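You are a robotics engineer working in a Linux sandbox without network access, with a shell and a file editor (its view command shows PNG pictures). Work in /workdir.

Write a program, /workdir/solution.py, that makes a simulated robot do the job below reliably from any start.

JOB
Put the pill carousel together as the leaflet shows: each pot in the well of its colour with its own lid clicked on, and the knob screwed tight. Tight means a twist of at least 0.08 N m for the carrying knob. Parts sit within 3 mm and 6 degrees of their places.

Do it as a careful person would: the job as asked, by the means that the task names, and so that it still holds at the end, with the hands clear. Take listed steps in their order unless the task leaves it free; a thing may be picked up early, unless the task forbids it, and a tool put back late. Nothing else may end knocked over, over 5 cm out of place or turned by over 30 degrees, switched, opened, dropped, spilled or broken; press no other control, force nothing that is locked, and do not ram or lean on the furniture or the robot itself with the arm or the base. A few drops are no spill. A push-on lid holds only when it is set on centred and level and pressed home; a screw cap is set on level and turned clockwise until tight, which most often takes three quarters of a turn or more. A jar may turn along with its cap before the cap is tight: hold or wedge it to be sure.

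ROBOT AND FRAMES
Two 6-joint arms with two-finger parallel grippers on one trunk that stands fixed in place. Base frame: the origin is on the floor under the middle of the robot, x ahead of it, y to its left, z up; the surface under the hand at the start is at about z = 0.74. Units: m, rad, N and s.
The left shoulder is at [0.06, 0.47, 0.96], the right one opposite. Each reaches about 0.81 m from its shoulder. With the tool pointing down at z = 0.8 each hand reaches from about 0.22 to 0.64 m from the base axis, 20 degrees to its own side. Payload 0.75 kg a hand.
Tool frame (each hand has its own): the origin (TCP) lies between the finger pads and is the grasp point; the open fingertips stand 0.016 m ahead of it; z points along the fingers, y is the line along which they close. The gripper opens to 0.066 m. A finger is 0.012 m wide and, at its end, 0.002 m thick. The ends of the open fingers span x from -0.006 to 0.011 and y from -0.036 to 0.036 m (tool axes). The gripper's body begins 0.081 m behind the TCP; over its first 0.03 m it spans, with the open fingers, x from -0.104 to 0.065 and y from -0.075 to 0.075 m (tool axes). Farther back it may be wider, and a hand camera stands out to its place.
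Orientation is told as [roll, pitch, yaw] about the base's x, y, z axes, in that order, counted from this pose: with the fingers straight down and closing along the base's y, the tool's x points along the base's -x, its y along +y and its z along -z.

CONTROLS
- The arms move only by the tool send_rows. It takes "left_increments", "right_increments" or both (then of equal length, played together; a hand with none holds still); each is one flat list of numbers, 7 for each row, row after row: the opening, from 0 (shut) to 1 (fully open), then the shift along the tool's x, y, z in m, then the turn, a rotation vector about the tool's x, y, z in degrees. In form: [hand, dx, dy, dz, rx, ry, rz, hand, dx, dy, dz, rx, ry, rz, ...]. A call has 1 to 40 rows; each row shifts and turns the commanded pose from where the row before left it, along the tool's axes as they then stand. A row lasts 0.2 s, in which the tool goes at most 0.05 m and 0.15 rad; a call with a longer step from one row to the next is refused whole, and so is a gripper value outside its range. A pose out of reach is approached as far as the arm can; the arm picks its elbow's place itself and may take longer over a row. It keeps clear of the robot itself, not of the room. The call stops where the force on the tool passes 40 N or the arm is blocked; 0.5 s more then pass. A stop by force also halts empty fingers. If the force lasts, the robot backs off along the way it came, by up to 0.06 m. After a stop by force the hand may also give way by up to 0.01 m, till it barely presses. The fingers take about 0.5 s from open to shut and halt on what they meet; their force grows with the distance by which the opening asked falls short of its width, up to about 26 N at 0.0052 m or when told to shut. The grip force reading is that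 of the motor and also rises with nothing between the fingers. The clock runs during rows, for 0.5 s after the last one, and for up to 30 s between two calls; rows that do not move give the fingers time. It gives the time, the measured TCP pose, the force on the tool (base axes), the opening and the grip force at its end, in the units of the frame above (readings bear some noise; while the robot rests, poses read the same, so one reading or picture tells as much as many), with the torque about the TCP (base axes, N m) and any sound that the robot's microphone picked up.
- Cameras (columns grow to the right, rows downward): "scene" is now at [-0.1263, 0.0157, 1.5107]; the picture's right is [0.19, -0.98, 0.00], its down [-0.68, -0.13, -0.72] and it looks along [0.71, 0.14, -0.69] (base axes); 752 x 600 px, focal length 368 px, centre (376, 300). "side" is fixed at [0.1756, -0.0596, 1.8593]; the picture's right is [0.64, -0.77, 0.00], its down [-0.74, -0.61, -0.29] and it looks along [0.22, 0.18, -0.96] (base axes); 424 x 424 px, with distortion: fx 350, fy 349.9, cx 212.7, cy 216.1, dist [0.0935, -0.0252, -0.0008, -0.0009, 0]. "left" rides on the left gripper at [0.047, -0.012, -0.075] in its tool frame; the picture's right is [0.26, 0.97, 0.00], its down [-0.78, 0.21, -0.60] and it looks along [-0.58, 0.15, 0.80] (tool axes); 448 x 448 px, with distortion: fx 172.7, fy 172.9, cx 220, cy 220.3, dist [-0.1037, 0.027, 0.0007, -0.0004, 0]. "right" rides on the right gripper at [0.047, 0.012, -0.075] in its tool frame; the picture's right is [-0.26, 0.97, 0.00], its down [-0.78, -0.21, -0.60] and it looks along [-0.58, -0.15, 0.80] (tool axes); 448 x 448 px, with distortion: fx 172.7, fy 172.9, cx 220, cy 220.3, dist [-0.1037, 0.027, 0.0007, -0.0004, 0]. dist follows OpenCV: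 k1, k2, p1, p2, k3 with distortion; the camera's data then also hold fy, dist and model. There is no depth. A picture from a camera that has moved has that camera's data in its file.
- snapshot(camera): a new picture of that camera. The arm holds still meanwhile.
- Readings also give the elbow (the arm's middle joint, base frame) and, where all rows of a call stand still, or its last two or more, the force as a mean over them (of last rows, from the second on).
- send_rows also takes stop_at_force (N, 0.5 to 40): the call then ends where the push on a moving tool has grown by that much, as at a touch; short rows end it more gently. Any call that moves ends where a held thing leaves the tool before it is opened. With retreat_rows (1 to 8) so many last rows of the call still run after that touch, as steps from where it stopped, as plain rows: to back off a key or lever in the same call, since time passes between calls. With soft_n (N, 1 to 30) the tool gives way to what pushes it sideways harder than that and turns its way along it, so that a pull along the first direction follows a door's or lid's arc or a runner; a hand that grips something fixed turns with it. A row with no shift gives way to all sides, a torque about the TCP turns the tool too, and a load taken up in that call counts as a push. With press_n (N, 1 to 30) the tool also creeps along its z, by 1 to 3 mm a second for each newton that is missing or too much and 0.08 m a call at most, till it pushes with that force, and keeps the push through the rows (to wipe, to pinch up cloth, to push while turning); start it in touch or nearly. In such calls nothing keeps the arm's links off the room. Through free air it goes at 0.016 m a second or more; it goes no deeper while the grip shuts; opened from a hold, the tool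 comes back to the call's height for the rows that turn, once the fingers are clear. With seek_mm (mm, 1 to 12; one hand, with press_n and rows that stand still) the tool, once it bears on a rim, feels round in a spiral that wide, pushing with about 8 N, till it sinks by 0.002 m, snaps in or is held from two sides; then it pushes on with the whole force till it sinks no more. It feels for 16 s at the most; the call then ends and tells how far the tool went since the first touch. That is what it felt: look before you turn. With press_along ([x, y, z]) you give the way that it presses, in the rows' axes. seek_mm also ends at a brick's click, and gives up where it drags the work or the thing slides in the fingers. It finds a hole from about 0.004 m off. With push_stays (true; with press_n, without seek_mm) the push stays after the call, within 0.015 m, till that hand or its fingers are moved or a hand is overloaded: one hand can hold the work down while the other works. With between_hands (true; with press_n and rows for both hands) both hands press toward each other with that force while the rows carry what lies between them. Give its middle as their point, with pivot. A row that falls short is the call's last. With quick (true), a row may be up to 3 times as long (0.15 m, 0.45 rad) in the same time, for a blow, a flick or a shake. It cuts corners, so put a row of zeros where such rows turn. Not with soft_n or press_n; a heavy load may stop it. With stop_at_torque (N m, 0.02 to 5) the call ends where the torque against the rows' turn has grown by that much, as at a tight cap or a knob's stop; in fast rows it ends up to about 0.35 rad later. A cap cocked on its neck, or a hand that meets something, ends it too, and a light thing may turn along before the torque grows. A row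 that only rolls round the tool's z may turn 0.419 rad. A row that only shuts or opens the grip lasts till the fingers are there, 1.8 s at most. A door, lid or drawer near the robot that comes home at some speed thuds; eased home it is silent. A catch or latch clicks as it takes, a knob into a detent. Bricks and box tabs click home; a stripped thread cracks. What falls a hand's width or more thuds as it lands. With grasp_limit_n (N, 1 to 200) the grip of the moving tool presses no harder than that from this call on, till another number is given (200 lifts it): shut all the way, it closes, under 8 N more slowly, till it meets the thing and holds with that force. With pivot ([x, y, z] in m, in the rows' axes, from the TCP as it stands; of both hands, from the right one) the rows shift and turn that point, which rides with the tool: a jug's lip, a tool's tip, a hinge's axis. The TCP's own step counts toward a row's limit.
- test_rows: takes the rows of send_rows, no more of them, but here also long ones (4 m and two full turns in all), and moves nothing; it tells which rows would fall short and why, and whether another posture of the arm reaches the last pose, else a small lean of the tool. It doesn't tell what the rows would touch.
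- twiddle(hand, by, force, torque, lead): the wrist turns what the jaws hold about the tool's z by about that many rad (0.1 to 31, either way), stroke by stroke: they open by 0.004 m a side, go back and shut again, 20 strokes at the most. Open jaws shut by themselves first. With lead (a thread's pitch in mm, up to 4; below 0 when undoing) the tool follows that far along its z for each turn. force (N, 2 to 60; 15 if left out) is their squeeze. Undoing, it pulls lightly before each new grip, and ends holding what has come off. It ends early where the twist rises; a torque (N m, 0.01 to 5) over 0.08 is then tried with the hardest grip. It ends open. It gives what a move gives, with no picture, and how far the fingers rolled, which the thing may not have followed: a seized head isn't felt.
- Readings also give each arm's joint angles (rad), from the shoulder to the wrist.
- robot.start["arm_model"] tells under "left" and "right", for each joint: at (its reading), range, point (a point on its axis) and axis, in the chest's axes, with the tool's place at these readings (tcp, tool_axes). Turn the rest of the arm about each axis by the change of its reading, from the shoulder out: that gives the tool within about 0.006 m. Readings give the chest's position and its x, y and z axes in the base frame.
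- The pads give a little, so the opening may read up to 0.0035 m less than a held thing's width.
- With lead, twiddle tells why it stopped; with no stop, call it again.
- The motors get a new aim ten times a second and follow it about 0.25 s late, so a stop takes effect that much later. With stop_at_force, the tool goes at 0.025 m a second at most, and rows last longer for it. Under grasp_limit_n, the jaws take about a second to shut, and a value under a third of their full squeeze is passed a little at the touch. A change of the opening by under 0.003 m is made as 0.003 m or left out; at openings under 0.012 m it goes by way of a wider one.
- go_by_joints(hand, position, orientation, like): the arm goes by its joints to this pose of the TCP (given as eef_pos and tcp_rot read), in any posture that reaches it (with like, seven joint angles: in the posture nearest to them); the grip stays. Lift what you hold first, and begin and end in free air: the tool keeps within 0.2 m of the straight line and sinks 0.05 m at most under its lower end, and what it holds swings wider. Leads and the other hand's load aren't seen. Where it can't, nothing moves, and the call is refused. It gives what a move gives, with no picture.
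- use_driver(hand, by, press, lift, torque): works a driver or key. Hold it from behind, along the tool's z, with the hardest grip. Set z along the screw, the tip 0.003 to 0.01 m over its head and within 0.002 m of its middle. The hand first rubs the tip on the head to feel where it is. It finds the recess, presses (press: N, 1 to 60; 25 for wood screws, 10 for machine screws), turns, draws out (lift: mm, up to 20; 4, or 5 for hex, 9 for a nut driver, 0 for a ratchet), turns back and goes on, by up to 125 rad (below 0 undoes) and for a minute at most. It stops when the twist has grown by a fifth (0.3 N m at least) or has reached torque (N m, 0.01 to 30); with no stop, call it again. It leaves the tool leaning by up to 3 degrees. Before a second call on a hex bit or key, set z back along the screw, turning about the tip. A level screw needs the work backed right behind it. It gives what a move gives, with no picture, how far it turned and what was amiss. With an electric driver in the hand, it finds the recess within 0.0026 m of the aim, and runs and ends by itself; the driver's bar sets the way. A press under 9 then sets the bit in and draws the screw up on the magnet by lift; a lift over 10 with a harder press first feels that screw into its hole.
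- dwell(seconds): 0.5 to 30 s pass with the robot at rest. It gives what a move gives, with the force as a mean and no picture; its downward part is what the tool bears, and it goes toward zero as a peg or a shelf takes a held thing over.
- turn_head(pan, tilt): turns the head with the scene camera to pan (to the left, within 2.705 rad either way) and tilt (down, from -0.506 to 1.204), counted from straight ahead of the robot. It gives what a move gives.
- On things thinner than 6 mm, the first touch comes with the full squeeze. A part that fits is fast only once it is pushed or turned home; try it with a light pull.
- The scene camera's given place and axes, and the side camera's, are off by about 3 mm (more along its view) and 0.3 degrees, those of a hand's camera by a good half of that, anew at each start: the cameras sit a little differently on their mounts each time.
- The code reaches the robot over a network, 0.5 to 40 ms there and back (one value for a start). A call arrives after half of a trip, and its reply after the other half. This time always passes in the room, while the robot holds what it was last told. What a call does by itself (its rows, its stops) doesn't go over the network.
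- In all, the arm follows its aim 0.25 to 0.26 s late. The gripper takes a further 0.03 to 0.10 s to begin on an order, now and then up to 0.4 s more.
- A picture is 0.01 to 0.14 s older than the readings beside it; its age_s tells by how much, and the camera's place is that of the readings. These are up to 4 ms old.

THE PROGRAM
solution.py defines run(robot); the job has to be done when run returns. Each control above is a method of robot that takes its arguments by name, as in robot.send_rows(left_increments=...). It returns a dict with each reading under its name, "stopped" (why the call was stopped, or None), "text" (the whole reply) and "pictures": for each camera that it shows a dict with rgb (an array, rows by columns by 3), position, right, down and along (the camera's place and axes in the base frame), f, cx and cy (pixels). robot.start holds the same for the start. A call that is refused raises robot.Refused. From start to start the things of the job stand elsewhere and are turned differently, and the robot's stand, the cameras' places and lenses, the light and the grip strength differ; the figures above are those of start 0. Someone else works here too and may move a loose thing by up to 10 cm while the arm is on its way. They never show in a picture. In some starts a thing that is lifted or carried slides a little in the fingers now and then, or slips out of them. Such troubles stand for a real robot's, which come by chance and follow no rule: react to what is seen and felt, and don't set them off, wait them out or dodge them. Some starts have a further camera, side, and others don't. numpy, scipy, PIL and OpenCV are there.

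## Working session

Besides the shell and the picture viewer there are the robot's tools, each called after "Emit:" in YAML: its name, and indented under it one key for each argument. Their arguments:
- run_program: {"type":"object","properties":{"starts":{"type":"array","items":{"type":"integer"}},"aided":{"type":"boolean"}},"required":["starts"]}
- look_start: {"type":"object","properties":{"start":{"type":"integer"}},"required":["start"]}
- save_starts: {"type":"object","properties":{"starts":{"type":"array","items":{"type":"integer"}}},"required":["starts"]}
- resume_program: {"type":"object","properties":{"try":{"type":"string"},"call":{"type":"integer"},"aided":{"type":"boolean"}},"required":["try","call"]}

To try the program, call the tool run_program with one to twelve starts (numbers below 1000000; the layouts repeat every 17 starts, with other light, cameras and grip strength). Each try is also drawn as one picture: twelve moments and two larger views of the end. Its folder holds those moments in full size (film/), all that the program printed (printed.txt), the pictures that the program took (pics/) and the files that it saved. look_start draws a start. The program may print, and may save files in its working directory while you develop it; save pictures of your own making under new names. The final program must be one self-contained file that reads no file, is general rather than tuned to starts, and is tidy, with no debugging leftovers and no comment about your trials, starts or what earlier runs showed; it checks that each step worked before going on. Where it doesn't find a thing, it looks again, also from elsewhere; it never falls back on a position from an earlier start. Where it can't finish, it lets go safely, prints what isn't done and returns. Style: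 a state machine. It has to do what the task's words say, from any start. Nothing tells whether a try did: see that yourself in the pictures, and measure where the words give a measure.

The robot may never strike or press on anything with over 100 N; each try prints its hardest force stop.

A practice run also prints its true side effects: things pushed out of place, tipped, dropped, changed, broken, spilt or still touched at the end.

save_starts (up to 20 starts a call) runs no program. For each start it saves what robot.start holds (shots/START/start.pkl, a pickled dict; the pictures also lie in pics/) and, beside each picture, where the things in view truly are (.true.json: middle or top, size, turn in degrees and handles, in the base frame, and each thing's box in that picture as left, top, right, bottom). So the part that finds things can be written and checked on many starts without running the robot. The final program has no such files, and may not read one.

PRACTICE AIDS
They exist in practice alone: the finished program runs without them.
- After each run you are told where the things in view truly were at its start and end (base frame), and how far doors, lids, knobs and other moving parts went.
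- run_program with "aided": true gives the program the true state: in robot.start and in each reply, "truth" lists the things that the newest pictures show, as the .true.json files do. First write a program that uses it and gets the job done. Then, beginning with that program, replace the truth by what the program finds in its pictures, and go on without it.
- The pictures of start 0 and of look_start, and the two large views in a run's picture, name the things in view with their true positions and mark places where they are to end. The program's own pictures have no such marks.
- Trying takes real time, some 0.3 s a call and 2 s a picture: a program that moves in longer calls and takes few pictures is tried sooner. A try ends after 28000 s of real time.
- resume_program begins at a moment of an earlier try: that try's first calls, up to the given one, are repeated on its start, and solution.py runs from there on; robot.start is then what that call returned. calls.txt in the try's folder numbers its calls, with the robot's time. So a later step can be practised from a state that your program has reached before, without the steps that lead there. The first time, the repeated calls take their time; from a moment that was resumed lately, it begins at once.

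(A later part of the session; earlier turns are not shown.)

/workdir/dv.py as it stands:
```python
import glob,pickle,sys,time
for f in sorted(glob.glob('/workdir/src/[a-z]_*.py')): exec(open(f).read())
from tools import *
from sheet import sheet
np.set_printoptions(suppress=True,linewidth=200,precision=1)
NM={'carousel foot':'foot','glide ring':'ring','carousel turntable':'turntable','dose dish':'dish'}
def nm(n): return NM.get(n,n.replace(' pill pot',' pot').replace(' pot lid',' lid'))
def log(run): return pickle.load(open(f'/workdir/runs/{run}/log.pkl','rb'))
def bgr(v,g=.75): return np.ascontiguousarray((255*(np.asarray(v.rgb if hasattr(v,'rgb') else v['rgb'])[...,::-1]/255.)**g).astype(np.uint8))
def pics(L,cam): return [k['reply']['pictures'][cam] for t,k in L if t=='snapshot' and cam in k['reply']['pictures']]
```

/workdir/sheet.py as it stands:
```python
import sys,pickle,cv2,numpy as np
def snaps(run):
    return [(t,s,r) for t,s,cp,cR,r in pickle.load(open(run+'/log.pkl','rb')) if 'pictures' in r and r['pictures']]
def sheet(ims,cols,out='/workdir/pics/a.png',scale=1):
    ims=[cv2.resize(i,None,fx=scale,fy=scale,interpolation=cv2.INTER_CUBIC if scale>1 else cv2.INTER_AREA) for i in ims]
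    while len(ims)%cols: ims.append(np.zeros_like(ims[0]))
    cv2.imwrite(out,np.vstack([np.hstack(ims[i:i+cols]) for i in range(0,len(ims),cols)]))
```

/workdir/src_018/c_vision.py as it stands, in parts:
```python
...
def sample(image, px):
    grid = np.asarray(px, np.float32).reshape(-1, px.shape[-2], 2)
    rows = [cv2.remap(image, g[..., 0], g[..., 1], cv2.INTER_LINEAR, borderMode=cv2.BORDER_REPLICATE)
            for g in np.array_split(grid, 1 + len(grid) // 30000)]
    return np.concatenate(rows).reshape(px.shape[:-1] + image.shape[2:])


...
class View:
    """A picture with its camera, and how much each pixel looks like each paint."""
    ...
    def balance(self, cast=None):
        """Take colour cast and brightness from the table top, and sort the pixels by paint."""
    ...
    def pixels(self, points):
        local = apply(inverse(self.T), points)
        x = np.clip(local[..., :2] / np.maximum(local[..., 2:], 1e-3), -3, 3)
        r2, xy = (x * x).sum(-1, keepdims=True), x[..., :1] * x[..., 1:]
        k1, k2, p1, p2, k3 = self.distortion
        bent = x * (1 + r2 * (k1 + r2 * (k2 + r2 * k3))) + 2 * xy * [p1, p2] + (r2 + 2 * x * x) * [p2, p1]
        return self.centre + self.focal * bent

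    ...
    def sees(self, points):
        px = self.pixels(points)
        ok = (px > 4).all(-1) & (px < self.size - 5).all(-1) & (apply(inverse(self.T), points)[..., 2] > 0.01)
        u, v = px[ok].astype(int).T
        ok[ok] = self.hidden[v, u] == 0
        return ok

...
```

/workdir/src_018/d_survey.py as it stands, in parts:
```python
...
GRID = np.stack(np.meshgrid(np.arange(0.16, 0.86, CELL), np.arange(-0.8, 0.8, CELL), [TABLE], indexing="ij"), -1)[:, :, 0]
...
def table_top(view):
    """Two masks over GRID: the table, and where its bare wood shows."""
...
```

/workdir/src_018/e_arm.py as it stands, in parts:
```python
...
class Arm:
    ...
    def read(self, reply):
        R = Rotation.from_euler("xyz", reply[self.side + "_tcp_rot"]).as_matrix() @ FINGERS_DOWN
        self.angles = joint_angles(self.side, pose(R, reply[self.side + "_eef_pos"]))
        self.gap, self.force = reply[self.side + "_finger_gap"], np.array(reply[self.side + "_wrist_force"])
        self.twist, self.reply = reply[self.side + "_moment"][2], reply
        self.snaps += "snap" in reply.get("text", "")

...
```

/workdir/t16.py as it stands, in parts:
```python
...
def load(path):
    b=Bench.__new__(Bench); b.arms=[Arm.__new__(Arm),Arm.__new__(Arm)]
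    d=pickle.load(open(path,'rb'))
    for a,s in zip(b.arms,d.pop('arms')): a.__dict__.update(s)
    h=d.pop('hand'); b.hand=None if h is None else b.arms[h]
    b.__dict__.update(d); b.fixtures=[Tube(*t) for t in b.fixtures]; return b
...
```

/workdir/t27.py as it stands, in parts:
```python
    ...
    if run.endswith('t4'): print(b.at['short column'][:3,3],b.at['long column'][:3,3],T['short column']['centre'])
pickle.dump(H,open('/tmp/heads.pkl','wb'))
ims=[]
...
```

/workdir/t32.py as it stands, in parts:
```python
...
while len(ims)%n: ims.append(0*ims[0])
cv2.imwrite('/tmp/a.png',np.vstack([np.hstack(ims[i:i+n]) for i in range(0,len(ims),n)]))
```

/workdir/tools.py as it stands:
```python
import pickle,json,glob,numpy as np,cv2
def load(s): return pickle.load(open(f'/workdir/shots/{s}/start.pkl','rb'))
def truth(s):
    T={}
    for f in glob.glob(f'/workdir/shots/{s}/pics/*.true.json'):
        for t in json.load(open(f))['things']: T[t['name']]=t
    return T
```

```bash
cd /workdir && cat src/i_hands.py
```

```text
# ---------------------------------------------------------------- what a hand can do

ROLL = 2.75  # how far the wrist rolls either way
TIGHT = 0.25  # N m: the twist asked for, with a margin for the wrist's own friction
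PARK = (0.24, -0.5, 1.03)
SURVEY_POSES = ((0.54, 0.35, 0.92, 0.45, 0), (0.44, 0.5, 0.92, 0.1, 0.8), (0.42, 0.7, 0.92, 0, -0.7),
                (0.56, 0.85, 0.93, 0.35, -0.4), (0.52, 1.05, 0.93, 0, 0.3))
SEARCH_POSES = ((0.56, 0.2, 0.95, 0.4), (0.6, 0.55, 0.95, 0.45), (0.6, 0.85, 0.95, 0.45), (0.42, 0.95, 0.95, 0.1),
                (0.32, 0.45, 0.95, 0.1), (0.32, -0.2, 0.95, 0.1))


class Bench(Layout):
    """One hand works at a time, while the other is parked."""

    def __init__(self, robot):
        super().__init__([Arm(robot, side) for side in SHOULDER])
        self.robot, self.hand = robot, None
        self.held = self.in_hand = self.lean = self.knob = self.gaze = self.measured_by = None
        self.head_error, self.mirages = np.eye(4), []

    # -- getting about

    def cross(self, arm, goal):
        """Up, across as low as is safe, and down."""
        obstacles, points, start = self.obstacles(), hand_points(max(arm.gap, arm.opening)), arm.T
        if self.held and arm is self.hand:
            rim = PARTS[self.held].r * heading(np.arange(0, 2 * np.pi, 0.008 / PARTS[self.held].r))
            points = np.vstack([points, apply(self.in_hand, np.vstack([rim, rim * 0.7, rim * 0.35]))])
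        for z in np.arange(min(start[2, 3], goal[2, 3]), 1.1, 0.01):
            A, B = raised(arm, start, z), raised(arm, goal, z)
            a, b = joint_angles(arm.side, A), joint_angles(arm.side, B)
            way = (arm_points(arm.side, q, points) for q in np.linspace(a, b, 3 + int(abs(b - a).max() / 0.03)))
            if all(p[:, 2].min() > TABLE + 0.044 and clearance(p, obstacles) > 0.014 for p in way):
                break
        arm.follow(arm.line(start, A, 0.025) + arm.arc(A, B) + arm.line(B, goal, 0.025))

    def park(self, arm):
        T = around(arm.side, *PARK)
        if length(arm.T[:3, 3] - T[:3, 3]) > 0.05:
            self.cross(arm, T)

    def travel(self, arm, goal):
        for other in self.arms:
            if other is not arm:
                self.park(other)
        self.hand = arm
        self.cross(arm, goal)

    # -- looking

    def head_view(self, pan=0.0, tilt=0.9):
        if self.gaze != (pan, tilt):
            self.robot.turn_head(pan=pan, tilt=tilt)
            self.gaze = pan, tilt
        view = View(self.robot.snapshot(camera="scene")["pictures"]["scene"])
        view.T = self.head_error @ view.T
        return view.balance()

    def missing(self):
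        return [name for name in PARTS if name not in self.at and name not in self.fitted[1:] and name != self.held]

    def search(self, view, within=np.inf):
        """Add the missing parts that a picture shows."""
        allowed = self.table & view.sees(GRID) & (length(GRID - view.eye) < within)
        for spot in self.mirages:
            allowed &= length(GRID - spot) > 0.015
        self.at.update(find_parts(view, self.missing(), allowed, self.tubes()))

    def find_carousel(self, view, others=(), **leeways):
        """Match the carousel to a picture; if that goes badly, try the turntable at other angles."""
        fits = []
        for angle in sorted(np.arange(-7, 7) * WELL_STEP / 2, key=abs) if "turntable" in self.fitted else [0]:
            fits.append(fit(view, swung(self.at["foot"], self.centre, angle), self.carousel(), others,
                            spin=0.1 if "turntable" in self.fitted else 1e-4, **leeways))
            if fits[-1].quality > 0.6:
                break
        return max(fits, key=lambda found: found.quality)

    def from_afar(self, view):
        found = self.find_carousel(view, slide=0.02, rise=1e-5, search=50)
        say("carousel from the head %.2f" % found.quality, difference(self.at["foot"], found.T) * 1e3)
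        return found

    def survey(self):
        """Find the carousel and all loose parts anew, from the head."""
        for arm in self.arms:
            self.park(arm)
        view, before, self.measured_by = self.head_view(), self.at, None
        if len(self.fitted) > 1:
            found = self.from_afar(view)
            self.at = {"foot": found.T if found.quality > 0.45 else before["foot"]}
        else:
            self.at = {}
        if self.table is None:
            table, bare = table_top(view)
            self.table, self.at = table, find_parts(view, list(PARTS), table)
            self.fixtures = fixtures(table, bare, self.tubes())
        self.search(view)
        for name, T in before.items():  # a hand's measure is better than the head's, and the head does not see everywhere
            if name not in self.at or name not in self.fitted and length(self.at[name][:3, 3] - T[:3, 3]) < 0.01:
                self.at[name] = T
            else:
                say("  new place", name, difference(T, self.at[name]) * 1e3)
        for pan, tilt in ((0.3, 1.0), (-0.3, 0.8)):
            if self.missing():
                self.search(self.head_view(pan, tilt))
        return view

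    def glance(self):
        """Make sure from the head that nobody has moved the carousel."""
        found = self.from_afar(self.head_view())
        if found.quality > 0.55 and length(found.T[:3, 3] - self.centre) > 0.02:
            self.at["foot"] = found.T
            raise Moved("the foot has moved")

    def search_by_hand(self):
        """Look over the table with the hands' cameras for what the head cannot see."""
        for arm, where in itertools.product(self.arms, SEARCH_POSES):
            if self.missing():
                self.travel(arm, around(arm.side, *where))
                self.search(arm.look(), within=0.35)

    def measure_arms(self, head):
        shots, given = [], head.T
        for arm in self.arms:
            for where in SURVEY_POSES:
                self.travel(arm, around(arm.side, *where))
                shots.append((arm, arm.angles, arm.look()))
            views = [view for owner, _, view in shots if owner is arm]
            arm.cast = np.median([view.cast for view in views], 0)
            place_hand_camera(arm, views)
        calibrate(head, shots, self.at)
        self.head_error = head.T @ inverse(given) @ self.head_error

    def bodies(self, but):
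        """Everything else that may hide a part, as poses with tubes."""
        near = [(T, self.carousel() if name == "foot" else shape(name)) for name, T in self.at.items()
                if name != but and length(T[:3, 3] - self.hand.T[:3, 3]) < 0.25]
        return near + ([(self.hand.T @ self.in_hand, shape(self.held))] if self.held not in (None, but) else [])

    def locate(self, view, name):
        """Correct a part's place from a hand's picture."""
        leeways = dict(tilt=0.003, slide=0.02, rise=0.002 if PARTS[name].r > 0.015 else 0.0005, search=24)
        if name == "foot":
            found, self.measured_by = self.find_carousel(view, self.bodies(name), **leeways), self.hand
        else:
            guess = shifted(self.at[name], (TABLE - self.at[name][2, 3]) * UP)
            found = fit(view, guess, shape(name), self.bodies(name), spin=0.1 if name == "turntable" else 1e-4, **leeways)
        note("locate", name=name, guess=self.at[name], T=found.T, fitted=list(self.fitted), cam=view.T, others=[(T, [tuple(t) for t in ts]) for T, ts in self.bodies(name)], side=self.hand.side, gap=self.hand.gap)
        say("locate", name, "q %.2f" % found.quality, difference(self.at[name], found.T) * 1e3, "z %.4f" % found.T[2, 3])
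        if found.quality < 0.45 or abs(found.T[2, 3] - TABLE) > 0.006:
            if name != "foot":
                self.mirages = self.mirages[-2:] + [self.at.pop(name)[:3, 3]]
            raise Setback(f"the {name} is not where it was")
        self.at[name] = pose(about_z(bearing(found.T[:2, 0])), np.r_[found.T[:2, 3], max(found.T[2, 3], TABLE - 0.0018)])

    def check_hold(self, view, first=False):
        """Measure how the held part sits in the fingers, and whether it has slid down in them."""
        arm, tubes = self.hand, shape(self.held)
        T = arm.T @ self.in_hand
        kept = fit(view, T, tubes, spin=0.05, slide=0.002 if first else 1e-5, rise=0.001 if first else 1e-5, search=6 * first)
        slid = max((fit(view, shifted(T, -drop * UP), tubes, spin=0.05, slide=0.001, rise=0.005) for drop in (0.003, 0.008)),
                   key=lambda found: found.quality)
        note("hold", name=self.held, guess=T, T=kept.T, cam=view.T, tool=arm.T, side=arm.side, gap=arm.gap, first=first)
        say("in hand", self.held, "q %.2f" % kept.quality, difference(T, kept.T)[:3] * 1e3, "slid q %.2f" % slid.quality, difference(T, slid.T) * 1e3, truth_of(self.held))
        doubt = -0.05 if length(kept.T[:3, 3] - T[:3, 3]) > 0.0035 else 0.2
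        if slid.quality > max(0.55, kept.quality + doubt):
            say("!! SLID")
            self.in_hand = inverse(arm.T) @ slid.T
        elif first and kept.quality > 0.45:
            self.in_hand = inverse(arm.T) @ kept.T

    def seated(self, view, name):
        """Whether the picture shows a part at its place on the carousel."""
        T, rest = self.at["foot"] @ pose(p=seat(name)), [(self.at["foot"], self.carousel(but=name))]
        found = fit(view, T, shape(name, loose=False), rest, tilt=0.02, slide=0.002, rise=0.003, search=6)
        say("seated", name, "q %.2f" % found.quality, difference(T, found.T) * 1e3, truth_of(name), truth_of("turntable"))
        return found.quality > 0.5 and length(found.T[:3, 3] - T[:3, 3]) < 0.011

    def look_over(self, arm, name):
        """Take an empty hand over a part's place on the carousel, and measure the carousel from there."""
        spot = apply(self.at["foot"], seat(name) * (1, 1, 0) + (SPINDLE_TIP + 0.015) * UP)
        arm.opening = OPEN
        self.travel(arm, raised(arm, hold(PARTS[name], spot, bearing(spot - SHOULDER[arm.side]), 0.2), 0))
        view = arm.look()
        self.locate(view, "foot")
        return view

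    # -- taking and leaving

    def grips(self, part):
        return -0.005 < self.hand.gap - 2 * part.grip_r < 0.003

    def close_on(self, stance, name, part, offset=(0, 0, 0), gap=None):
        """Grip a loose part, or a part of the carousel at an offset from the foot."""
        arm, rise = stance.arm, part.height - part.grip_z
        T = hold(part, apply(self.at[name], offset), stance.yaw, stance.lean)
        arm.opening = gap or wide(part)
        self.travel(arm, raised(arm, T, T[2, 3] + rise + 0.028))
        self.locate(arm.look(), name)
        T, planned = hold(part, apply(self.at[name], offset), stance.yaw, stance.lean), T
        if length(T[:3, 3] - planned[:3, 3]) > 0.012:
            raise Moved(f"the {name} has moved")
        above = raised(arm, T, T[2, 3] + rise + 0.004)
        self.shunned.append(T)
        if arm.opening < 2 * part.grip_r + 0.014:
            arm.move(above)
            arm.settle(above, 0.0015)
            arm.move(T, 0.012)
        else:
            arm.follow(arm.line(arm.T, above, 0.015) + arm.line(above, T, 0.012))
        arm.settle(T, 0.0015)
        say("grasp miss", difference(arm.T, T) * 1e3)
        if length(arm.T[:3, 3] - T[:3, 3]) > 0.006:
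            raise Setback(f"something keeps the hand from the {name}")
        arm.grip(0)
        if not self.grips(part):
            raise Setback(f"the fingers did not close on the {name}")
        self.shunned.pop()
        arm.snaps = 0

    def pick(self, stance, name):
        arm = stance.arm
        self.close_on(stance, name, PARTS[name])
        self.held, self.in_hand, self.lean = name, inverse(arm.T) @ self.at.pop(name), stance.lean
        self.in_hand[1, 3] = 0
        arm.move(raised(arm, arm.T, arm.T[2, 3] + 0.02))
        self.check_hold(arm.look(), first=True)

    def retake(self, stance, name):
        """Grip a lid or the knob that sits on the carousel, a little above its place."""
        arm, part, offset = stance.arm, PARTS[name], seat(name) + (0.004 if name == "knob" else 0.002) * UP
        self.close_on(stance, "foot", part, offset, wide(part) if name == "knob" else narrow(part) + 0.002)
        self.held, self.in_hand, self.lean = name, inverse(arm.T) @ self.at["foot"] @ pose(p=offset), stance.lean

    def tool_for(self, spot, yaw):
        """The tool's pose that has the held part upright with its base at spot."""
        T = pose(p=spot) @ inverse(self.in_hand)
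        return swung(T, spot, yaw - bearing(T[:2, 1]) + np.pi / 2)

    def base(self):
        """Where the held part's base is."""
        return (self.hand.T @ self.in_hand)[:3, 3]

    def let_go(self, gap, rise):
        self.hand.grip(gap)
        self.held = None
        self.hand.move(raised(self.hand, self.hand.T, self.hand.T[2, 3] + rise), 0.02)

    def set_down(self, spot, yaw):
        arm, name, T = self.hand, self.held, self.tool_for(spot, yaw)
        self.travel(arm, raised(arm, T, T[2, 3] + 0.02))
        self.check_hold(arm.look())
        arm.move(self.tool_for(spot + 0.0005 * UP, yaw), 0.012, free=False)
        self.at[name] = pose(about_z(bearing((arm.T @ self.in_hand)[:2, 0])), np.r_[self.base()[:2], TABLE])
        self.let_go(wide(PARTS[name]), PARTS[name].height + 0.02)

    # -- the carousel

    def drag_foot(self, stance, spot):
        """The foot is too heavy to lift: pull it along by its spindle."""
        arm, way, spindle = stance.arm, spot - self.centre, self.spindle()
        self.close_on(stance, "foot", spindle, gap=0.04)
        self.drags += 1
        turned = bearing(spot - SHOULDER[arm.side]) - bearing(self.centre - SHOULDER[arm.side])
        arm.move(hold(spindle, spot, stance.yaw + turned, stance.lean), 0.008, push=5 * UP + 1.5 * way / length(way))
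        arm.regain()
        self.at["foot"] = pose(about_z(turned) @ self.at["foot"][:3, :3], np.r_[apply(arm.T, (PAD, 0, TIP))[:2], TABLE])
        self.let_go(0.04, SPINDLE_TIP - spindle.grip_z + 0.02)
        self.locate(arm.look(), "foot")

    def swing(self, angle):
        """Take the turntable round by what the hand grips on it."""
        arm, shares = self.hand, eased(2 + int(abs(angle) / 0.09))
        arm.follow([joint_angles(arm.side, swung(arm.T, self.centre, share * angle)) for share in shares], free=False)
        self.at["foot"] = swung(self.at["foot"], self.centre, angle)

    def dial(self, stance, part, offset, angle):
        self.close_on(stance, "foot", part, offset, narrow(part) + 0.002)
        self.swing(angle)
        self.let_go(narrow(part), 0.045)
        self.locate(stance.arm.look(), "foot")

    def put_in(self, spot, yaw, depth, enough):
        """From a little above spot go down past it by depth; if the held part does not sink enough, feel for the way in."""
        arm, T = self.hand, self.tool_for(spot - 0.0009 * heading(yaw), yaw)  # a sinking hand strays forward a little
        above = shifted(T, 0.004 * UP)
        arm.move(above, 0.012)
        arm.settle(above, 0.0007, height=0.0018)
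        say("hover", (self.base() - spot) @ about_z(yaw) * 1e3)
        if length(arm.T[:3, 3] - above[:3, 3]) > 0.006:
            raise Setback(f"the {self.held} did not get to its place")
        arm.move(shifted(T, -depth * UP), 0.005, free=False)
        say("down", (self.base() - spot) @ about_z(yaw) * 1e3, arm.force)
        if spot[2] - self.base()[2] < enough:
            arm.seek()
            say("sought", (self.base() - spot) @ about_z(yaw) * 1e3, truth_of(self.held), truth_of("foot"))
        if spot[2] - self.base()[2] < enough:
            raise Setback(f"the {self.held} did not go in")

    def thread_on(self):
        """Put the held part's hole over the spindle's tip."""
        arm = self.hand
        stance = self.to_fit(arm, self.held, self.lean)
        yaw = stance.yaw if stance else bearing(self.centre - SHOULDER[arm.side])
        self.travel(arm, self.tool_for(self.centre + (SPINDLE_TIP + 0.015) * UP, yaw))
        view = arm.look()
        self.check_hold(view)
        if self.held != "turntable":
            self.locate(view, "foot")
        self.put_in(self.centre + SPINDLE_TIP * UP, yaw, *((0.008, 0.0012) if self.held == "knob" else (0.0095, 0.003)))

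    def slide_down(self):
        """Lower a threaded-on part as far as the spindle leaves room for the hand."""
        arm, name, obstacles = self.hand, self.held, posts(placed(self.carousel(), self.at["foot"]))
        T, left = arm.T, self.base()[2] - self.centre[2] - seat(name)[2]
        while left > 0.001 and arm.reaches(shifted(T, -0.002 * UP)) and clearance(apply(T, BODY), obstacles) > 0.004:
            T, left = shifted(T, -0.002 * UP), left - 0.002
        arm.move(T, 0.012, free=False)
        say("released above seat", self.base()[2] - self.centre[2] - seat(name)[2], difference(arm.T, T) * 1e3, arm.force)
        if name == "turntable":
            self.at["foot"] = pose(about_z(bearing((arm.T @ self.in_hand)[:2, 0])), self.centre)

    def set_in_well(self):
        """Put the held pot into its well, or the held lid over its pot's rim."""
        arm, name = self.hand, self.held
        spot = apply(self.at["foot"], seat(name))
        self.travel(arm, self.tool_for(spot + 0.042 * UP, bearing(self.centre - spot)))
        view = arm.look()
        self.check_hold(view)
        self.locate(view, "foot")
        spot = apply(self.at["foot"], seat(name))
        if not arm.reaches(self.tool_for(spot + 0.012 * UP, bearing(self.centre - spot))):
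            raise Moved(f"the place for the {name} has turned away")
        self.put_in(spot + 0.008 * UP, bearing(self.centre - spot), 0.009, 0.004)

    def press_lid(self):
        """Press the gripped lid ever harder. True once it has been heard to click."""
        for force in (11, 14, 18):
            if not self.hand.snaps:
                say("pressing", self.base() * 1e3)
                self.hand.press(force)
                say("pressed", force, self.hand.snaps, self.base() * 1e3, self.hand.force, self.hand.gap)
        self.hand.regain()
        return self.hand.snaps > 0

    def over_knob(self, xy):
        """The joint angles that have the fingers round the knob, with the hand's axis at xy."""
        yaw = bearing(self.centre - SHOULDER[self.hand.side])
        return joint_angles(self.hand.side, hold(PARTS["knob"], np.r_[xy[:2], self.knob[2] - 0.001], yaw, 0))

    def turn_knob(self):
        """Turn the knob clockwise as far as the wrist goes, warily when it is nearly home. True once it is tight."""
        arm, resists = self.hand, False
        q = self.over_knob(arm.T[:3, 3])
        for _ in range(30):
            if not self.grips(PARTS["knob"]) or arm.angles[5] > ROLL + (0.1 if resists else -0.1):
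                break
            start, free = arm.angles[5], 2 * np.pi * (self.knob[2] - self.centre[2] - seat("knob")[2] - 0.0025) / PITCH
            try:
                if resists:
                    arm.roll(q, arm.aim[5] + 0.05, 0.03)
                    if arm.twist > TIGHT:
                        say("tight", arm.twist, (self.knob - self.centre) * 1e3)
                        return True
                else:
                    arm.roll(q, min(ROLL, start + max(free, 0.6)), 0.2 if free > 0.6 else 0.08, stop_at_torque=0.2)
                resists = arm.twist > TIGHT / 2
            except Stopped:
                resists = True
            self.knob = self.knob - PITCH * (arm.angles[5] - start) / (2 * np.pi) * UP
            say("rolled %.2f" % arm.angles[5], arm.twist, arm.gap, "free %.1f" % free)
        return False

    def regrip_knob(self):
        """Roll the open hand back, centre it on the knob by a picture, and grip again."""
        arm, q = self.hand, self.over_knob(self.hand.T[:3, 3])
        arm.grip(wide(PARTS["knob"]))
        arm.roll(q, -ROLL, 0.4)
        arm.trim[1, :5] += 0.5 * (q - arm.q)[:5]
        found = fit(arm.look(), pose(p=self.knob), shape("knob"), rise=0.002, search=14)
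        say("knob q %.2f" % found.quality, (found.T[:3, 3] - self.centre) * 1e3, truth_of("turntable"))
        if found.quality < 0.45:
            raise Setback("the knob is not seen on the spindle")
        self.knob = found.T[:3, 3]
        self.at["foot"] = pose(self.at["foot"][:3, :3], np.r_[self.knob[:2], self.centre[2]])
        arm.settle(tool_pose(arm.side, np.r_[self.over_knob(self.knob)[:5], arm.q[5]]), 0.001, height=0.0025)
        arm.grip(0)
```

```bash
cd /workdir && cat src/j_job.py; cat rp.py
```

```text
# ---------------------------------------------------------------- the job, as a state machine

UNSEEN = ("ring", "long column", "short column")  # grey on grey once they are on: checked by touch and by the knob's height


class Job:
    """Each state is a method that does one step and returns the next state."""

    def __init__(self, robot):
        self.bench, self.troubles = Bench(robot), (Setback, robot.Refused)
        self.measured, self.tidied_for = False, np.zeros(3)
        self.name = self.stance = self.site = self.turning = self.errand = None
        self.unfastened = None  # a lid or the knob that is at its place, but not yet fast
        self.retaken = False
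        self.steps, self.setbacks, self.tries, self.shifted = 0, 0, 0, []  # since a part was last fitted

    def run(self):
        state = self.start
        while state:
            self.steps += 1
            if self.steps > 70 or self.setbacks > 8:
                state = self.stop
            try:
                say("===", state.__name__, self.name)
                state = state()
            except self.troubles as why:
                print("Setback:", why)
                say("!! Setback", why)
                self.setbacks += 1
                state = None if self.setbacks > 12 else self.plan if isinstance(why, Moved) else self.recover
        self.report()

    def to_do(self):
        return [name for name in PARTS if name not in self.bench.fitted]

    # -- finding out

    def start(self):
        for arm in self.bench.arms:
            arm.regain()
        return self.survey

    def survey(self):
        bench = self.bench
        head = bench.survey()
        if not self.measured:
            bench.measure_arms(head)
            self.measured = True
            return self.survey
        return self.search if bench.missing() else self.plan

    def search(self):
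        """Look from close by for what the head does not see."""
        bench = self.bench
        say("missing", bench.missing())
        if self.errand == self.fit and self.name in bench.missing() and self.name not in UNSEEN and self.at_its_place():
            self.count_in()
        bench.search_by_hand()
        if {"foot", *self.to_do()[:1]} & set(bench.missing()):
            bench.mirages = []
            raise Setback("not found: " + ", ".join(bench.missing()))
        return self.plan

    def at_its_place(self):
        return self.bench.seated(self.bench.look_over(self.bench.hand, self.name), self.name)

    # -- deciding

    def plan(self):
        bench, to_do = self.bench, self.to_do()
        dump_state(bench, self.name)
        if self.unfastened:
            return self.retake
        if not to_do:
            return self.stop
        self.site, blocking = bench.foot_place()
        if bench.held:
            return self.park_part
        if to_do[0] not in bench.at:
            return self.survey
        if blocking:
            return self.shift(blocking)
        if length(self.site - bench.centre) > 0:
            return self.drag_foot
        if length(self.site - self.tidied_for) > 0.025:
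            cramped = [name for name in to_do if name in bench.at and name not in STACK[:3] and name not in self.shifted
                       and not bench.handy(name, bench.at[name][:3, 3], self.site) and bench.to_shift(name, self.site)]
            if cramped:
                return self.shift(cramped)
            self.tidied_for = self.site
        self.site, self.name = None, to_do[0]
        self.stance = bench.direct(self.name)
        if not self.stance:
            return self.shift([self.name])
        self.turning = self.name not in STACK and bench.wanted_turn(self.stance.arm, self.name, self.stance.lean)
        self.errand = self.fit
        if self.name == "turntable" and bench.measured_by is not self.stance.arm:
            return self.measure_foot
        return self.dial if self.turning else self.pick

    def shift(self, names):
        """Plan to park one of these parts elsewhere, or else what lies next to it."""
        bench = self.bench
        away = {name: length(T[:3, 3] - bench.at[names[0]][:3, 3]) - PARTS[name].r for name, T in bench.at.items()}
        neighbours = [name for name in sorted(away, key=away.get) if away[name] < 0.12 and name not in ("foot", *names, *self.shifted)]
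        for self.name in names + neighbours:
            self.stance = bench.to_shift(self.name, self.site)
            if self.stance:
                self.errand = self.park_part
                return self.pick
        bench.shunned = []
        bench.at.pop(names[0])
        raise Setback(f"the {names[0]} is out of reach")

    # -- doing

    def drag_foot(self):
        stance = self.bench.to_drag(self.site)
        if not stance:
            raise Setback("the foot is out of reach")
        self.bench.drag_foot(stance, self.site)
        return self.plan

    def measure_foot(self):
        """The turntable, once picked up, hides the foot from the hand's camera."""
        self.bench.look_over(self.stance.arm, self.name)
        return self.plan

    def dial(self):
        self.bench.dial(*self.bench.to_dial(self.turning))
        return self.plan

    def pick(self):
        self.tries = 0
        say("stance", self.stance.arm.side, "lean %.1f cost %.1f" % (self.stance.lean, self.stance.cost))
        self.bench.pick(self.stance, self.name)
        return self.errand

    def park_part(self):
        bench = self.bench
        place = (bench.to_park(bench.hand, bench.held, bench.lean, self.site)
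                 or bench.to_park(bench.hand, bench.held, bench.lean, anywhere=True))
        if not place:
            raise Setback(f"there is no room to set the {bench.held} down")
        bench.set_down(place[0], place[1].yaw)
        self.shifted.append(self.name)
        return self.survey if self.errand == self.fit else self.plan

    def fit(self):
        bench = self.bench
        bench.glance()
        self.retaken = False
        if self.name in STACK:
            bench.thread_on()
            return self.start_screwing if self.name == "knob" else self.lower
        bench.set_in_well()
        return self.click if self.name.endswith("lid") else self.turn_on

    def count_in(self):
        """Note that the part in question is at its place."""
        bench = self.bench
        if self.name not in bench.fitted:
            bench.fitted.append(self.name)
        if self.name == "knob" or self.name.endswith("lid") and not bench.hand.snaps:
            self.unfastened = self.name

    def lower(self):
        self.count_in()
        self.bench.slide_down()
        return self.release

    def click(self):
        """A lid that does not click is first left to settle on its pot, and next time set on anew."""
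        if self.bench.press_lid():
            return self.turn_on
        if self.retaken:
            raise Setback(f"the {self.name} did not click on")
        self.count_in()
        return self.release

    def start_screwing(self):
        bench = self.bench
        self.count_in()
        bench.held, bench.knob = None, bench.base()
        bench.hand.trim[1] = (bench.hand.trim[0] + bench.hand.trim[2]) / 2
        return self.screw

    def screw(self):
        bench = self.bench
        if not bench.turn_knob():
            return self.regrip
        if bench.knob[2] - bench.centre[2] > seat("knob")[2] + 0.0045:
            raise Setback("the knob is stuck above its place")
        self.unfastened = None
        return self.release

    def regrip(self):
        self.bench.regrip_knob()
        return self.screw

    def turn_on(self):
        """While the hand is still at the turntable, bring the next well round."""
        bench = self.bench
        self.count_in()
        bench.held, following = None, self.to_do()[0]
        stance = following not in STACK and following in bench.at and bench.direct(following)
        angle = stance and bench.wanted_turn(stance.arm, following, stance.lean)
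        if angle and bench.to_swing(bench.hand, PARTS[self.name], seat(self.name), bench.lean, angle):
            bench.swing(angle)
        return self.release

    def release(self):
        bench, part = self.bench, PARTS[self.name]
        if self.name in STACK:
            bench.let_go(wide(part), bench.centre[2] + SPINDLE_TIP + 0.015 - bench.base()[2])
        else:
            bench.let_go(narrow(part), 0.045)
        return self.check

    def check(self):
        bench = self.bench
        view = bench.hand.look()
        bench.locate(view, "foot")
        if self.name not in UNSEEN and not bench.seated(view, self.name) and not self.at_its_place():
            bench.fitted.remove(self.name)
            self.unfastened = None
            raise Setback(f"the {self.name} is not at its place")
        if not self.unfastened:
            self.steps, self.setbacks, self.shifted, bench.shunned = 0, 0, [], []
        return self.plan

    # -- when something has gone wrong

    def recover(self):
        bench = self.bench
        if bench.held and bench.held.endswith("lid") and bench.hand.snaps:
            self.count_in()
        if bench.held and bench.held not in bench.fitted and bench.grips(PARTS[bench.held]):
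            self.tries += 1
            return self.errand if self.tries < 3 else self.plan
        if bench.hand:
            bench.let_go(max(bench.hand.opening, bench.hand.gap + 0.008), 0.03)
        return self.start

    def retake(self):
        """Grip the unfastened lid or knob where it sits."""
        bench, self.name = self.bench, self.unfastened
        stance = bench.to_retake(self.name)
        if not stance:
            bench.shunned = []
            raise Setback(f"the {self.name} is out of reach")
        bench.fitted.remove(self.name)
        self.unfastened, self.errand, self.tries, self.retaken = None, self.fit, 0, True
        bench.retake(stance, self.name)
        return self.start_screwing if self.name == "knob" else self.click

    def stop(self):
        bench = self.bench
        if bench.held and bench.held not in bench.fitted and self.setbacks < 11:
            self.park_part()
        elif bench.hand and bench.hand.opening == 0:
            bench.let_go(bench.hand.gap + 0.008, 0.03)
        for arm in bench.arms:
            bench.park(arm)

    def report(self):
        undone = [f"fastening the {self.unfastened}"] * bool(self.unfastened) + self.to_do()
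        print("Not done: " + ", ".join(undone) if undone else "The carousel is put together.")


def run(robot):
    Job(robot).run()
exec(open('/workdir/dv.py').read())
import collections
def entries(run):
    L=log(run);pic=None
    for t,k in L:
        if t=='snapshot': pic=list(k['reply']['pictures'].values())[0];tr=k['reply'].get('truth')
        if t in('locate','hold'):
            tr2=tr.get('things') if isinstance(tr,dict) else tr
            k['truth']={nm(x['name']):x for x in tr2 or []}
            yield t,k,pic
def view_of(k,pic,st):
    a=Arm.__new__(Arm);a.__dict__.update([x for x in st['arms'] if x['side']==k['side']][0]);a.gap=k['gap']
    class R:
        def snapshot(s,camera): return {'pictures':{camera:pic}}
    a.robot=R();T=k['cam']@inverse(a.mount);a.angles=joint_angles(a.side,T)-a.offsets
    v=a.look();v.T=k['cam'];return v
def state(run): return pickle.load(open(sorted(glob.glob(f'/workdir/runs/{run}/state_*.pkl'))[0],'rb'))
def draw(v,T,tubes,scale=3,box=(120,110,330,290),others=()):
    im=cv2.resize(bgr(v,.6),None,fx=scale,fy=scale,interpolation=cv2.INTER_CUBIC)
    p,n,_=outline(v,T,tubes,others)
    if len(p):
        for x,y in v.pixels(apply(T,p)): cv2.circle(im,(int((x+.5)*scale),int((y+.5)*scale)),1,(0,0,255),-1)
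    x0,y0,x1,y1=[b*scale for b in box]
    return im[y0:y1,x0:x1]
def bench_of(path):
    b=Bench.__new__(Bench); b.arms=[Arm.__new__(Arm),Arm.__new__(Arm)]
    d=pickle.load(open(path,'rb'))
    for a,s in zip(b.arms,d.pop('arms')): a.__dict__.update(s)
    h=d.pop('hand'); b.hand=None if h is None else b.arms[h]
    b.__dict__.update(d); b.fixtures=[Tube(*t) for t in b.fixtures]; return b
def states(run): return sorted(glob.glob(f'/workdir/runs/{run}/state_*.pkl'))
```

```bash
cd /workdir && cat dv.py t_survey.py t14.py; ls runs | tail -30; ls shots
```

```text
import glob,pickle,sys,time
for f in sorted(glob.glob('/workdir/src/[a-z]_*.py')): exec(open(f).read())
from tools import *
from sheet import sheet
np.set_printoptions(suppress=True,linewidth=200,precision=1)
NM={'carousel foot':'foot','glide ring':'ring','carousel turntable':'turntable','dose dish':'dish'}
def nm(n): return NM.get(n,n.replace(' pill pot',' pot').replace(' pot lid',' lid'))
def log(run): return pickle.load(open(f'/workdir/runs/{run}/log.pkl','rb'))
def bgr(v,g=.75): return np.ascontiguousarray((255*(np.asarray(v.rgb if hasattr(v,'rgb') else v['rgb'])[...,::-1]/255.)**g).astype(np.uint8))
def pics(L,cam): return [k['reply']['pictures'][cam] for t,k in L if t=='snapshot' and cam in k['reply']['pictures']]
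import sys,time
for f in ('a_base','b_parts','c_vision','d_survey'): exec(open(f'src/{f}.py').read())
from tools import *
from sheet import sheet
np.set_printoptions(suppress=True,linewidth=200,precision=1)
NM={'carousel foot':'foot','glide ring':'ring','carousel turntable':'turntable','dose dish':'dish'}
def nm(n): return NM.get(n,n.replace(' pill pot',' pot').replace(' pot lid',' lid'))
def show(v,F,bare=None):
    im=np.ascontiguousarray(v.rgb[...,::-1].astype(np.uint8))
    for n,T in F.items():
        px=silhouette(v,T[None,:3,3],PARTS[n].r+.004,PARTS[n].height)[0]
        cv2.polylines(im,[np.int32(px.round())],True,(255,255,0) if 'lid' in n else (255,255,255),1)
    return im
if __name__=='__main__':
  out=[]
  for s in list(range(17))+[17,18,22,39,1000,123456]:
    t=time.time();v=View(load(s)['pictures']['scene']).balance();table,bare=table_top(v)
    F=find_parts(v,list(PARTS),table);T={nm(k):x for k,x in truth(s).items()}
    vis={nm(x['name']) for x in json.load(open(f'shots/{s}/pics/000_scene.true.json'))['things'] if 'box' in x}
    E={n:(F[n][:2,3]-T[n]['centre'][:2])*1e3 for n in F if n in T};m=np.median(list(E.values()),0)
    bad={n:e.round() for n,e in E.items() if length(e-m)>6}
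    ang=wrapped(bearing(F['turntable'][:2,0])-np.radians(T['turntable']['yaw']-90)+3*WELL_STEP) if 'turntable' in F else 9
    print(s,'%.1fs'%(time.time()-t),'bias',m,'rms %.1f'%np.sqrt(np.mean([length(e-m)**2 for n,e in E.items() if n not in bad])),'ang %.1f'%np.degrees(ang),'missing',[n+('*' if n in vis else '') for n in PARTS if n not in F],'bad',bad)
    out.append(show(v,F))
  pickle.dump(out,open('/tmp/out.pkl','wb'))
exec(open('/workdir/dv.py').read())
def say(*a):pass
def dump_state(*a):pass
SKIP=[]
class A:
    def __init__(s,side): s.side=side; s.offsets=np.zeros(6)
    reaches=Arm.reaches
    def __repr__(s): return s.side[0].upper()
LAY=pickle.load(open('layouts.pkl','rb'))
def sim(s,disturb=None):
    F,fx,bare=LAY[s]
    t0=time.time();b=Layout([A('left'),A('right')]);b.at=dict(F);b.fixtures=[Tube(*t) for t in fx]
    b.table=cv2.fillConvexPoly(np.zeros(bare.shape,np.uint8),cv2.convexHull(cv2.findNonZero(np.uint8(bare))),1)>0
    j=Job.__new__(Job);j.bench=b;j.name=None;j.tidied_for=np.zeros(3);j.unfastened=None;j.shifted=[];b.held=None;out=f'{s}: ';steps=0;worst=0
    try:
      while j.to_do():
        steps+=1
        if steps>18: out+='LOOP';break
        if disturb: out+=disturb(b,j) or ''
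        if j.to_do()[0] not in b.at: out+='?';b.fitted.append(j.to_do()[0]);continue
        t1=time.time();st=j.plan();worst=max(worst,time.time()-t1)
        if st==j.drag_foot:
            d=b.to_drag(j.site)
            if not d: raise Setback('no drag')
            out+=f'drag{length(j.site-b.centre):.2f} ';b.at['foot']=pose(b.at['foot'][:3,:3],j.site)
        elif st==j.dial:
            w=b.to_dial(j.turning);b.at['foot']=swung(b.at['foot'],b.centre,w[3]);out+='d '
        elif j.errand==j.park_part:
            was=b.at.pop(j.name);f=b.to_park(j.stance.arm,j.name,j.stance.lean,j.site);b.at[j.name]=pose(was[:3,:3],f[0]);j.shifted.append(j.name);out+=f'[{j.name} {j.stance.arm}{j.stance.lean*10:.0f}] '
        else:
            d=j.stance;out+=f'{d.arm}{d.lean*10:.0f}'+(f'(c{d.cost:.0f}) ' if d.cost>3 else ' ');was=b.at.pop(j.name);b.fitted.append(j.name);steps=0;j.shifted=[]
            if j.name=='turntable': b.at['foot']=pose(was[:3,:3],b.centre)
            if j.name not in STACK:
                fo=j.to_do()[0];st=fo not in STACK and fo in b.at and b.direct(fo);a=st and b.wanted_turn(st.arm,fo,st.lean)
                if a and b.to_swing(d.arm,PARTS[j.name],seat(j.name),d.lean,a): b.at['foot']=swung(b.at['foot'],b.centre,a)
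    except Setback as e: out+='FAIL '+str(e)
    print(out,'%.0fs/%.0f'%(time.time()-t0,worst),flush=True)
if __name__=='__main__':
    for s in (map(int,sys.argv[1:]) if sys.argv[1:] else LAY): sim(s)
015_start4
015_start5
015_start6
015_start7
015_start8
016_start10
017_start11
017_start13
017_start14
017_start15
017_start16
017_start17
017_start20
017_start21
017_start27
017_start5
017_start6
017_start9
018_start18
018_start19
018_start23
018_start24
018_start25
018_start29
018_start31
018_start33
018_start34
018_start37
018_start38
018_start40
0
1
10
1000
11
12
123456
13
14
15
16
17
18
2
22
3
39
4
5
6
7
8
9
```

```bash
cd /workdir && cat > t40.py <<'E'
exec(open('/workdir/dv.py').read())
runs=sorted(glob.glob('runs/01[578]_start*'))
H={}
for r in runs:
    try: L=log(r[5:])
    except Exception as e: print(r,e);continue
    p=pics(L,'scene')
    if p: H[r[5:]]=p[0]
pickle.dump(H,open('heads.pkl','wb'))
print(len(H))
E
python3 t40.py
cat > t41.py <<'E'
exec(open('/workdir/dv.py').read())
H=pickle.load(open('heads.pkl','rb'))
out=[];seen=set()
for r,p in H.items():
    lay=int(r.split('start')[1])%17
    if lay in seen and r!='018_start25': continue
    seen.add(lay)
    v=View(p).balance();table,bare=table_top(v)
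    im=np.uint8(sample(v.rgb,v.pixels(GRID)))[...,::-1]*v.sees(GRID)[...,None]
    im=np.ascontiguousarray(np.uint8(255*(im/255.)**.7))
    c,_=cv2.findContours(np.uint8(table),cv2.RETR_EXTERNAL,cv2.CHAIN_APPROX_NONE);cv2.drawContours(im,c,-1,(0,255,0),1)
    im=np.ascontiguousarray(im[::-1,::-1]);cv2.putText(im,r,(5,15),0,.5,(255,255,0),1)
    out.append(im)
    print(r,lay,GRID[table][:,0].min(),GRID[table][:,0].max(),GRID[table][:,1].min(),GRID[table][:,1].max())
while len(out)%4: out.append(0*out[0])
cv2.imwrite('/tmp/a.png',np.vstack([np.hstack(out[i:i+4]) for i in range(0,len(out),4)]))
E
python3 t41.py
```

```text
36
015_start0 0 0.22000000000000006 0.8560000000000006 -0.4399999999999997 0.7960000000000014
015_start1 1 0.22000000000000006 0.8560000000000006 -0.6479999999999999 0.5920000000000012
015_start10 10 0.18400000000000002 0.8560000000000006 -0.5519999999999998 0.7560000000000013
015_start12 12 0.23200000000000007 0.8560000000000006 -0.6479999999999999 0.6440000000000012
015_start13 13 0.21600000000000005 0.8560000000000006 -0.5479999999999998 0.7520000000000013
015_start2 2 0.22800000000000006 0.8560000000000006 -0.6479999999999999 0.5880000000000012
015_start3 3 0.22400000000000006 0.8560000000000006 -0.704 0.5400000000000011
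015_start4 4 0.21600000000000005 0.8560000000000006 -0.5959999999999999 0.7000000000000013
015_start5 5 0.23200000000000007 0.8560000000000006 -0.45999999999999974 0.7960000000000014
015_start6 6 0.22400000000000006 0.8560000000000006 -0.5439999999999998 0.7520000000000013
015_start7 7 0.22400000000000006 0.8560000000000006 -0.6039999999999999 0.7040000000000013
015_start8 8 0.2520000000000001 0.8560000000000006 -0.6479999999999999 0.5960000000000012
017_start11 11 0.22400000000000006 0.8560000000000006 -0.6559999999999999 0.6000000000000012
017_start14 14 0.23200000000000007 0.8560000000000006 -0.5439999999999998 0.7560000000000013
017_start15 15 0.22800000000000006 0.8560000000000006 -0.6439999999999999 0.5960000000000012
017_start16 16 0.22400000000000006 0.8560000000000006 -0.6039999999999999 0.7040000000000013
017_start9 9 0.22800000000000006 0.8560000000000006 -0.5399999999999998 0.7520000000000013
018_start25 8 0.24400000000000008 0.8560000000000006 -0.6479999999999999 0.5960000000000012
```

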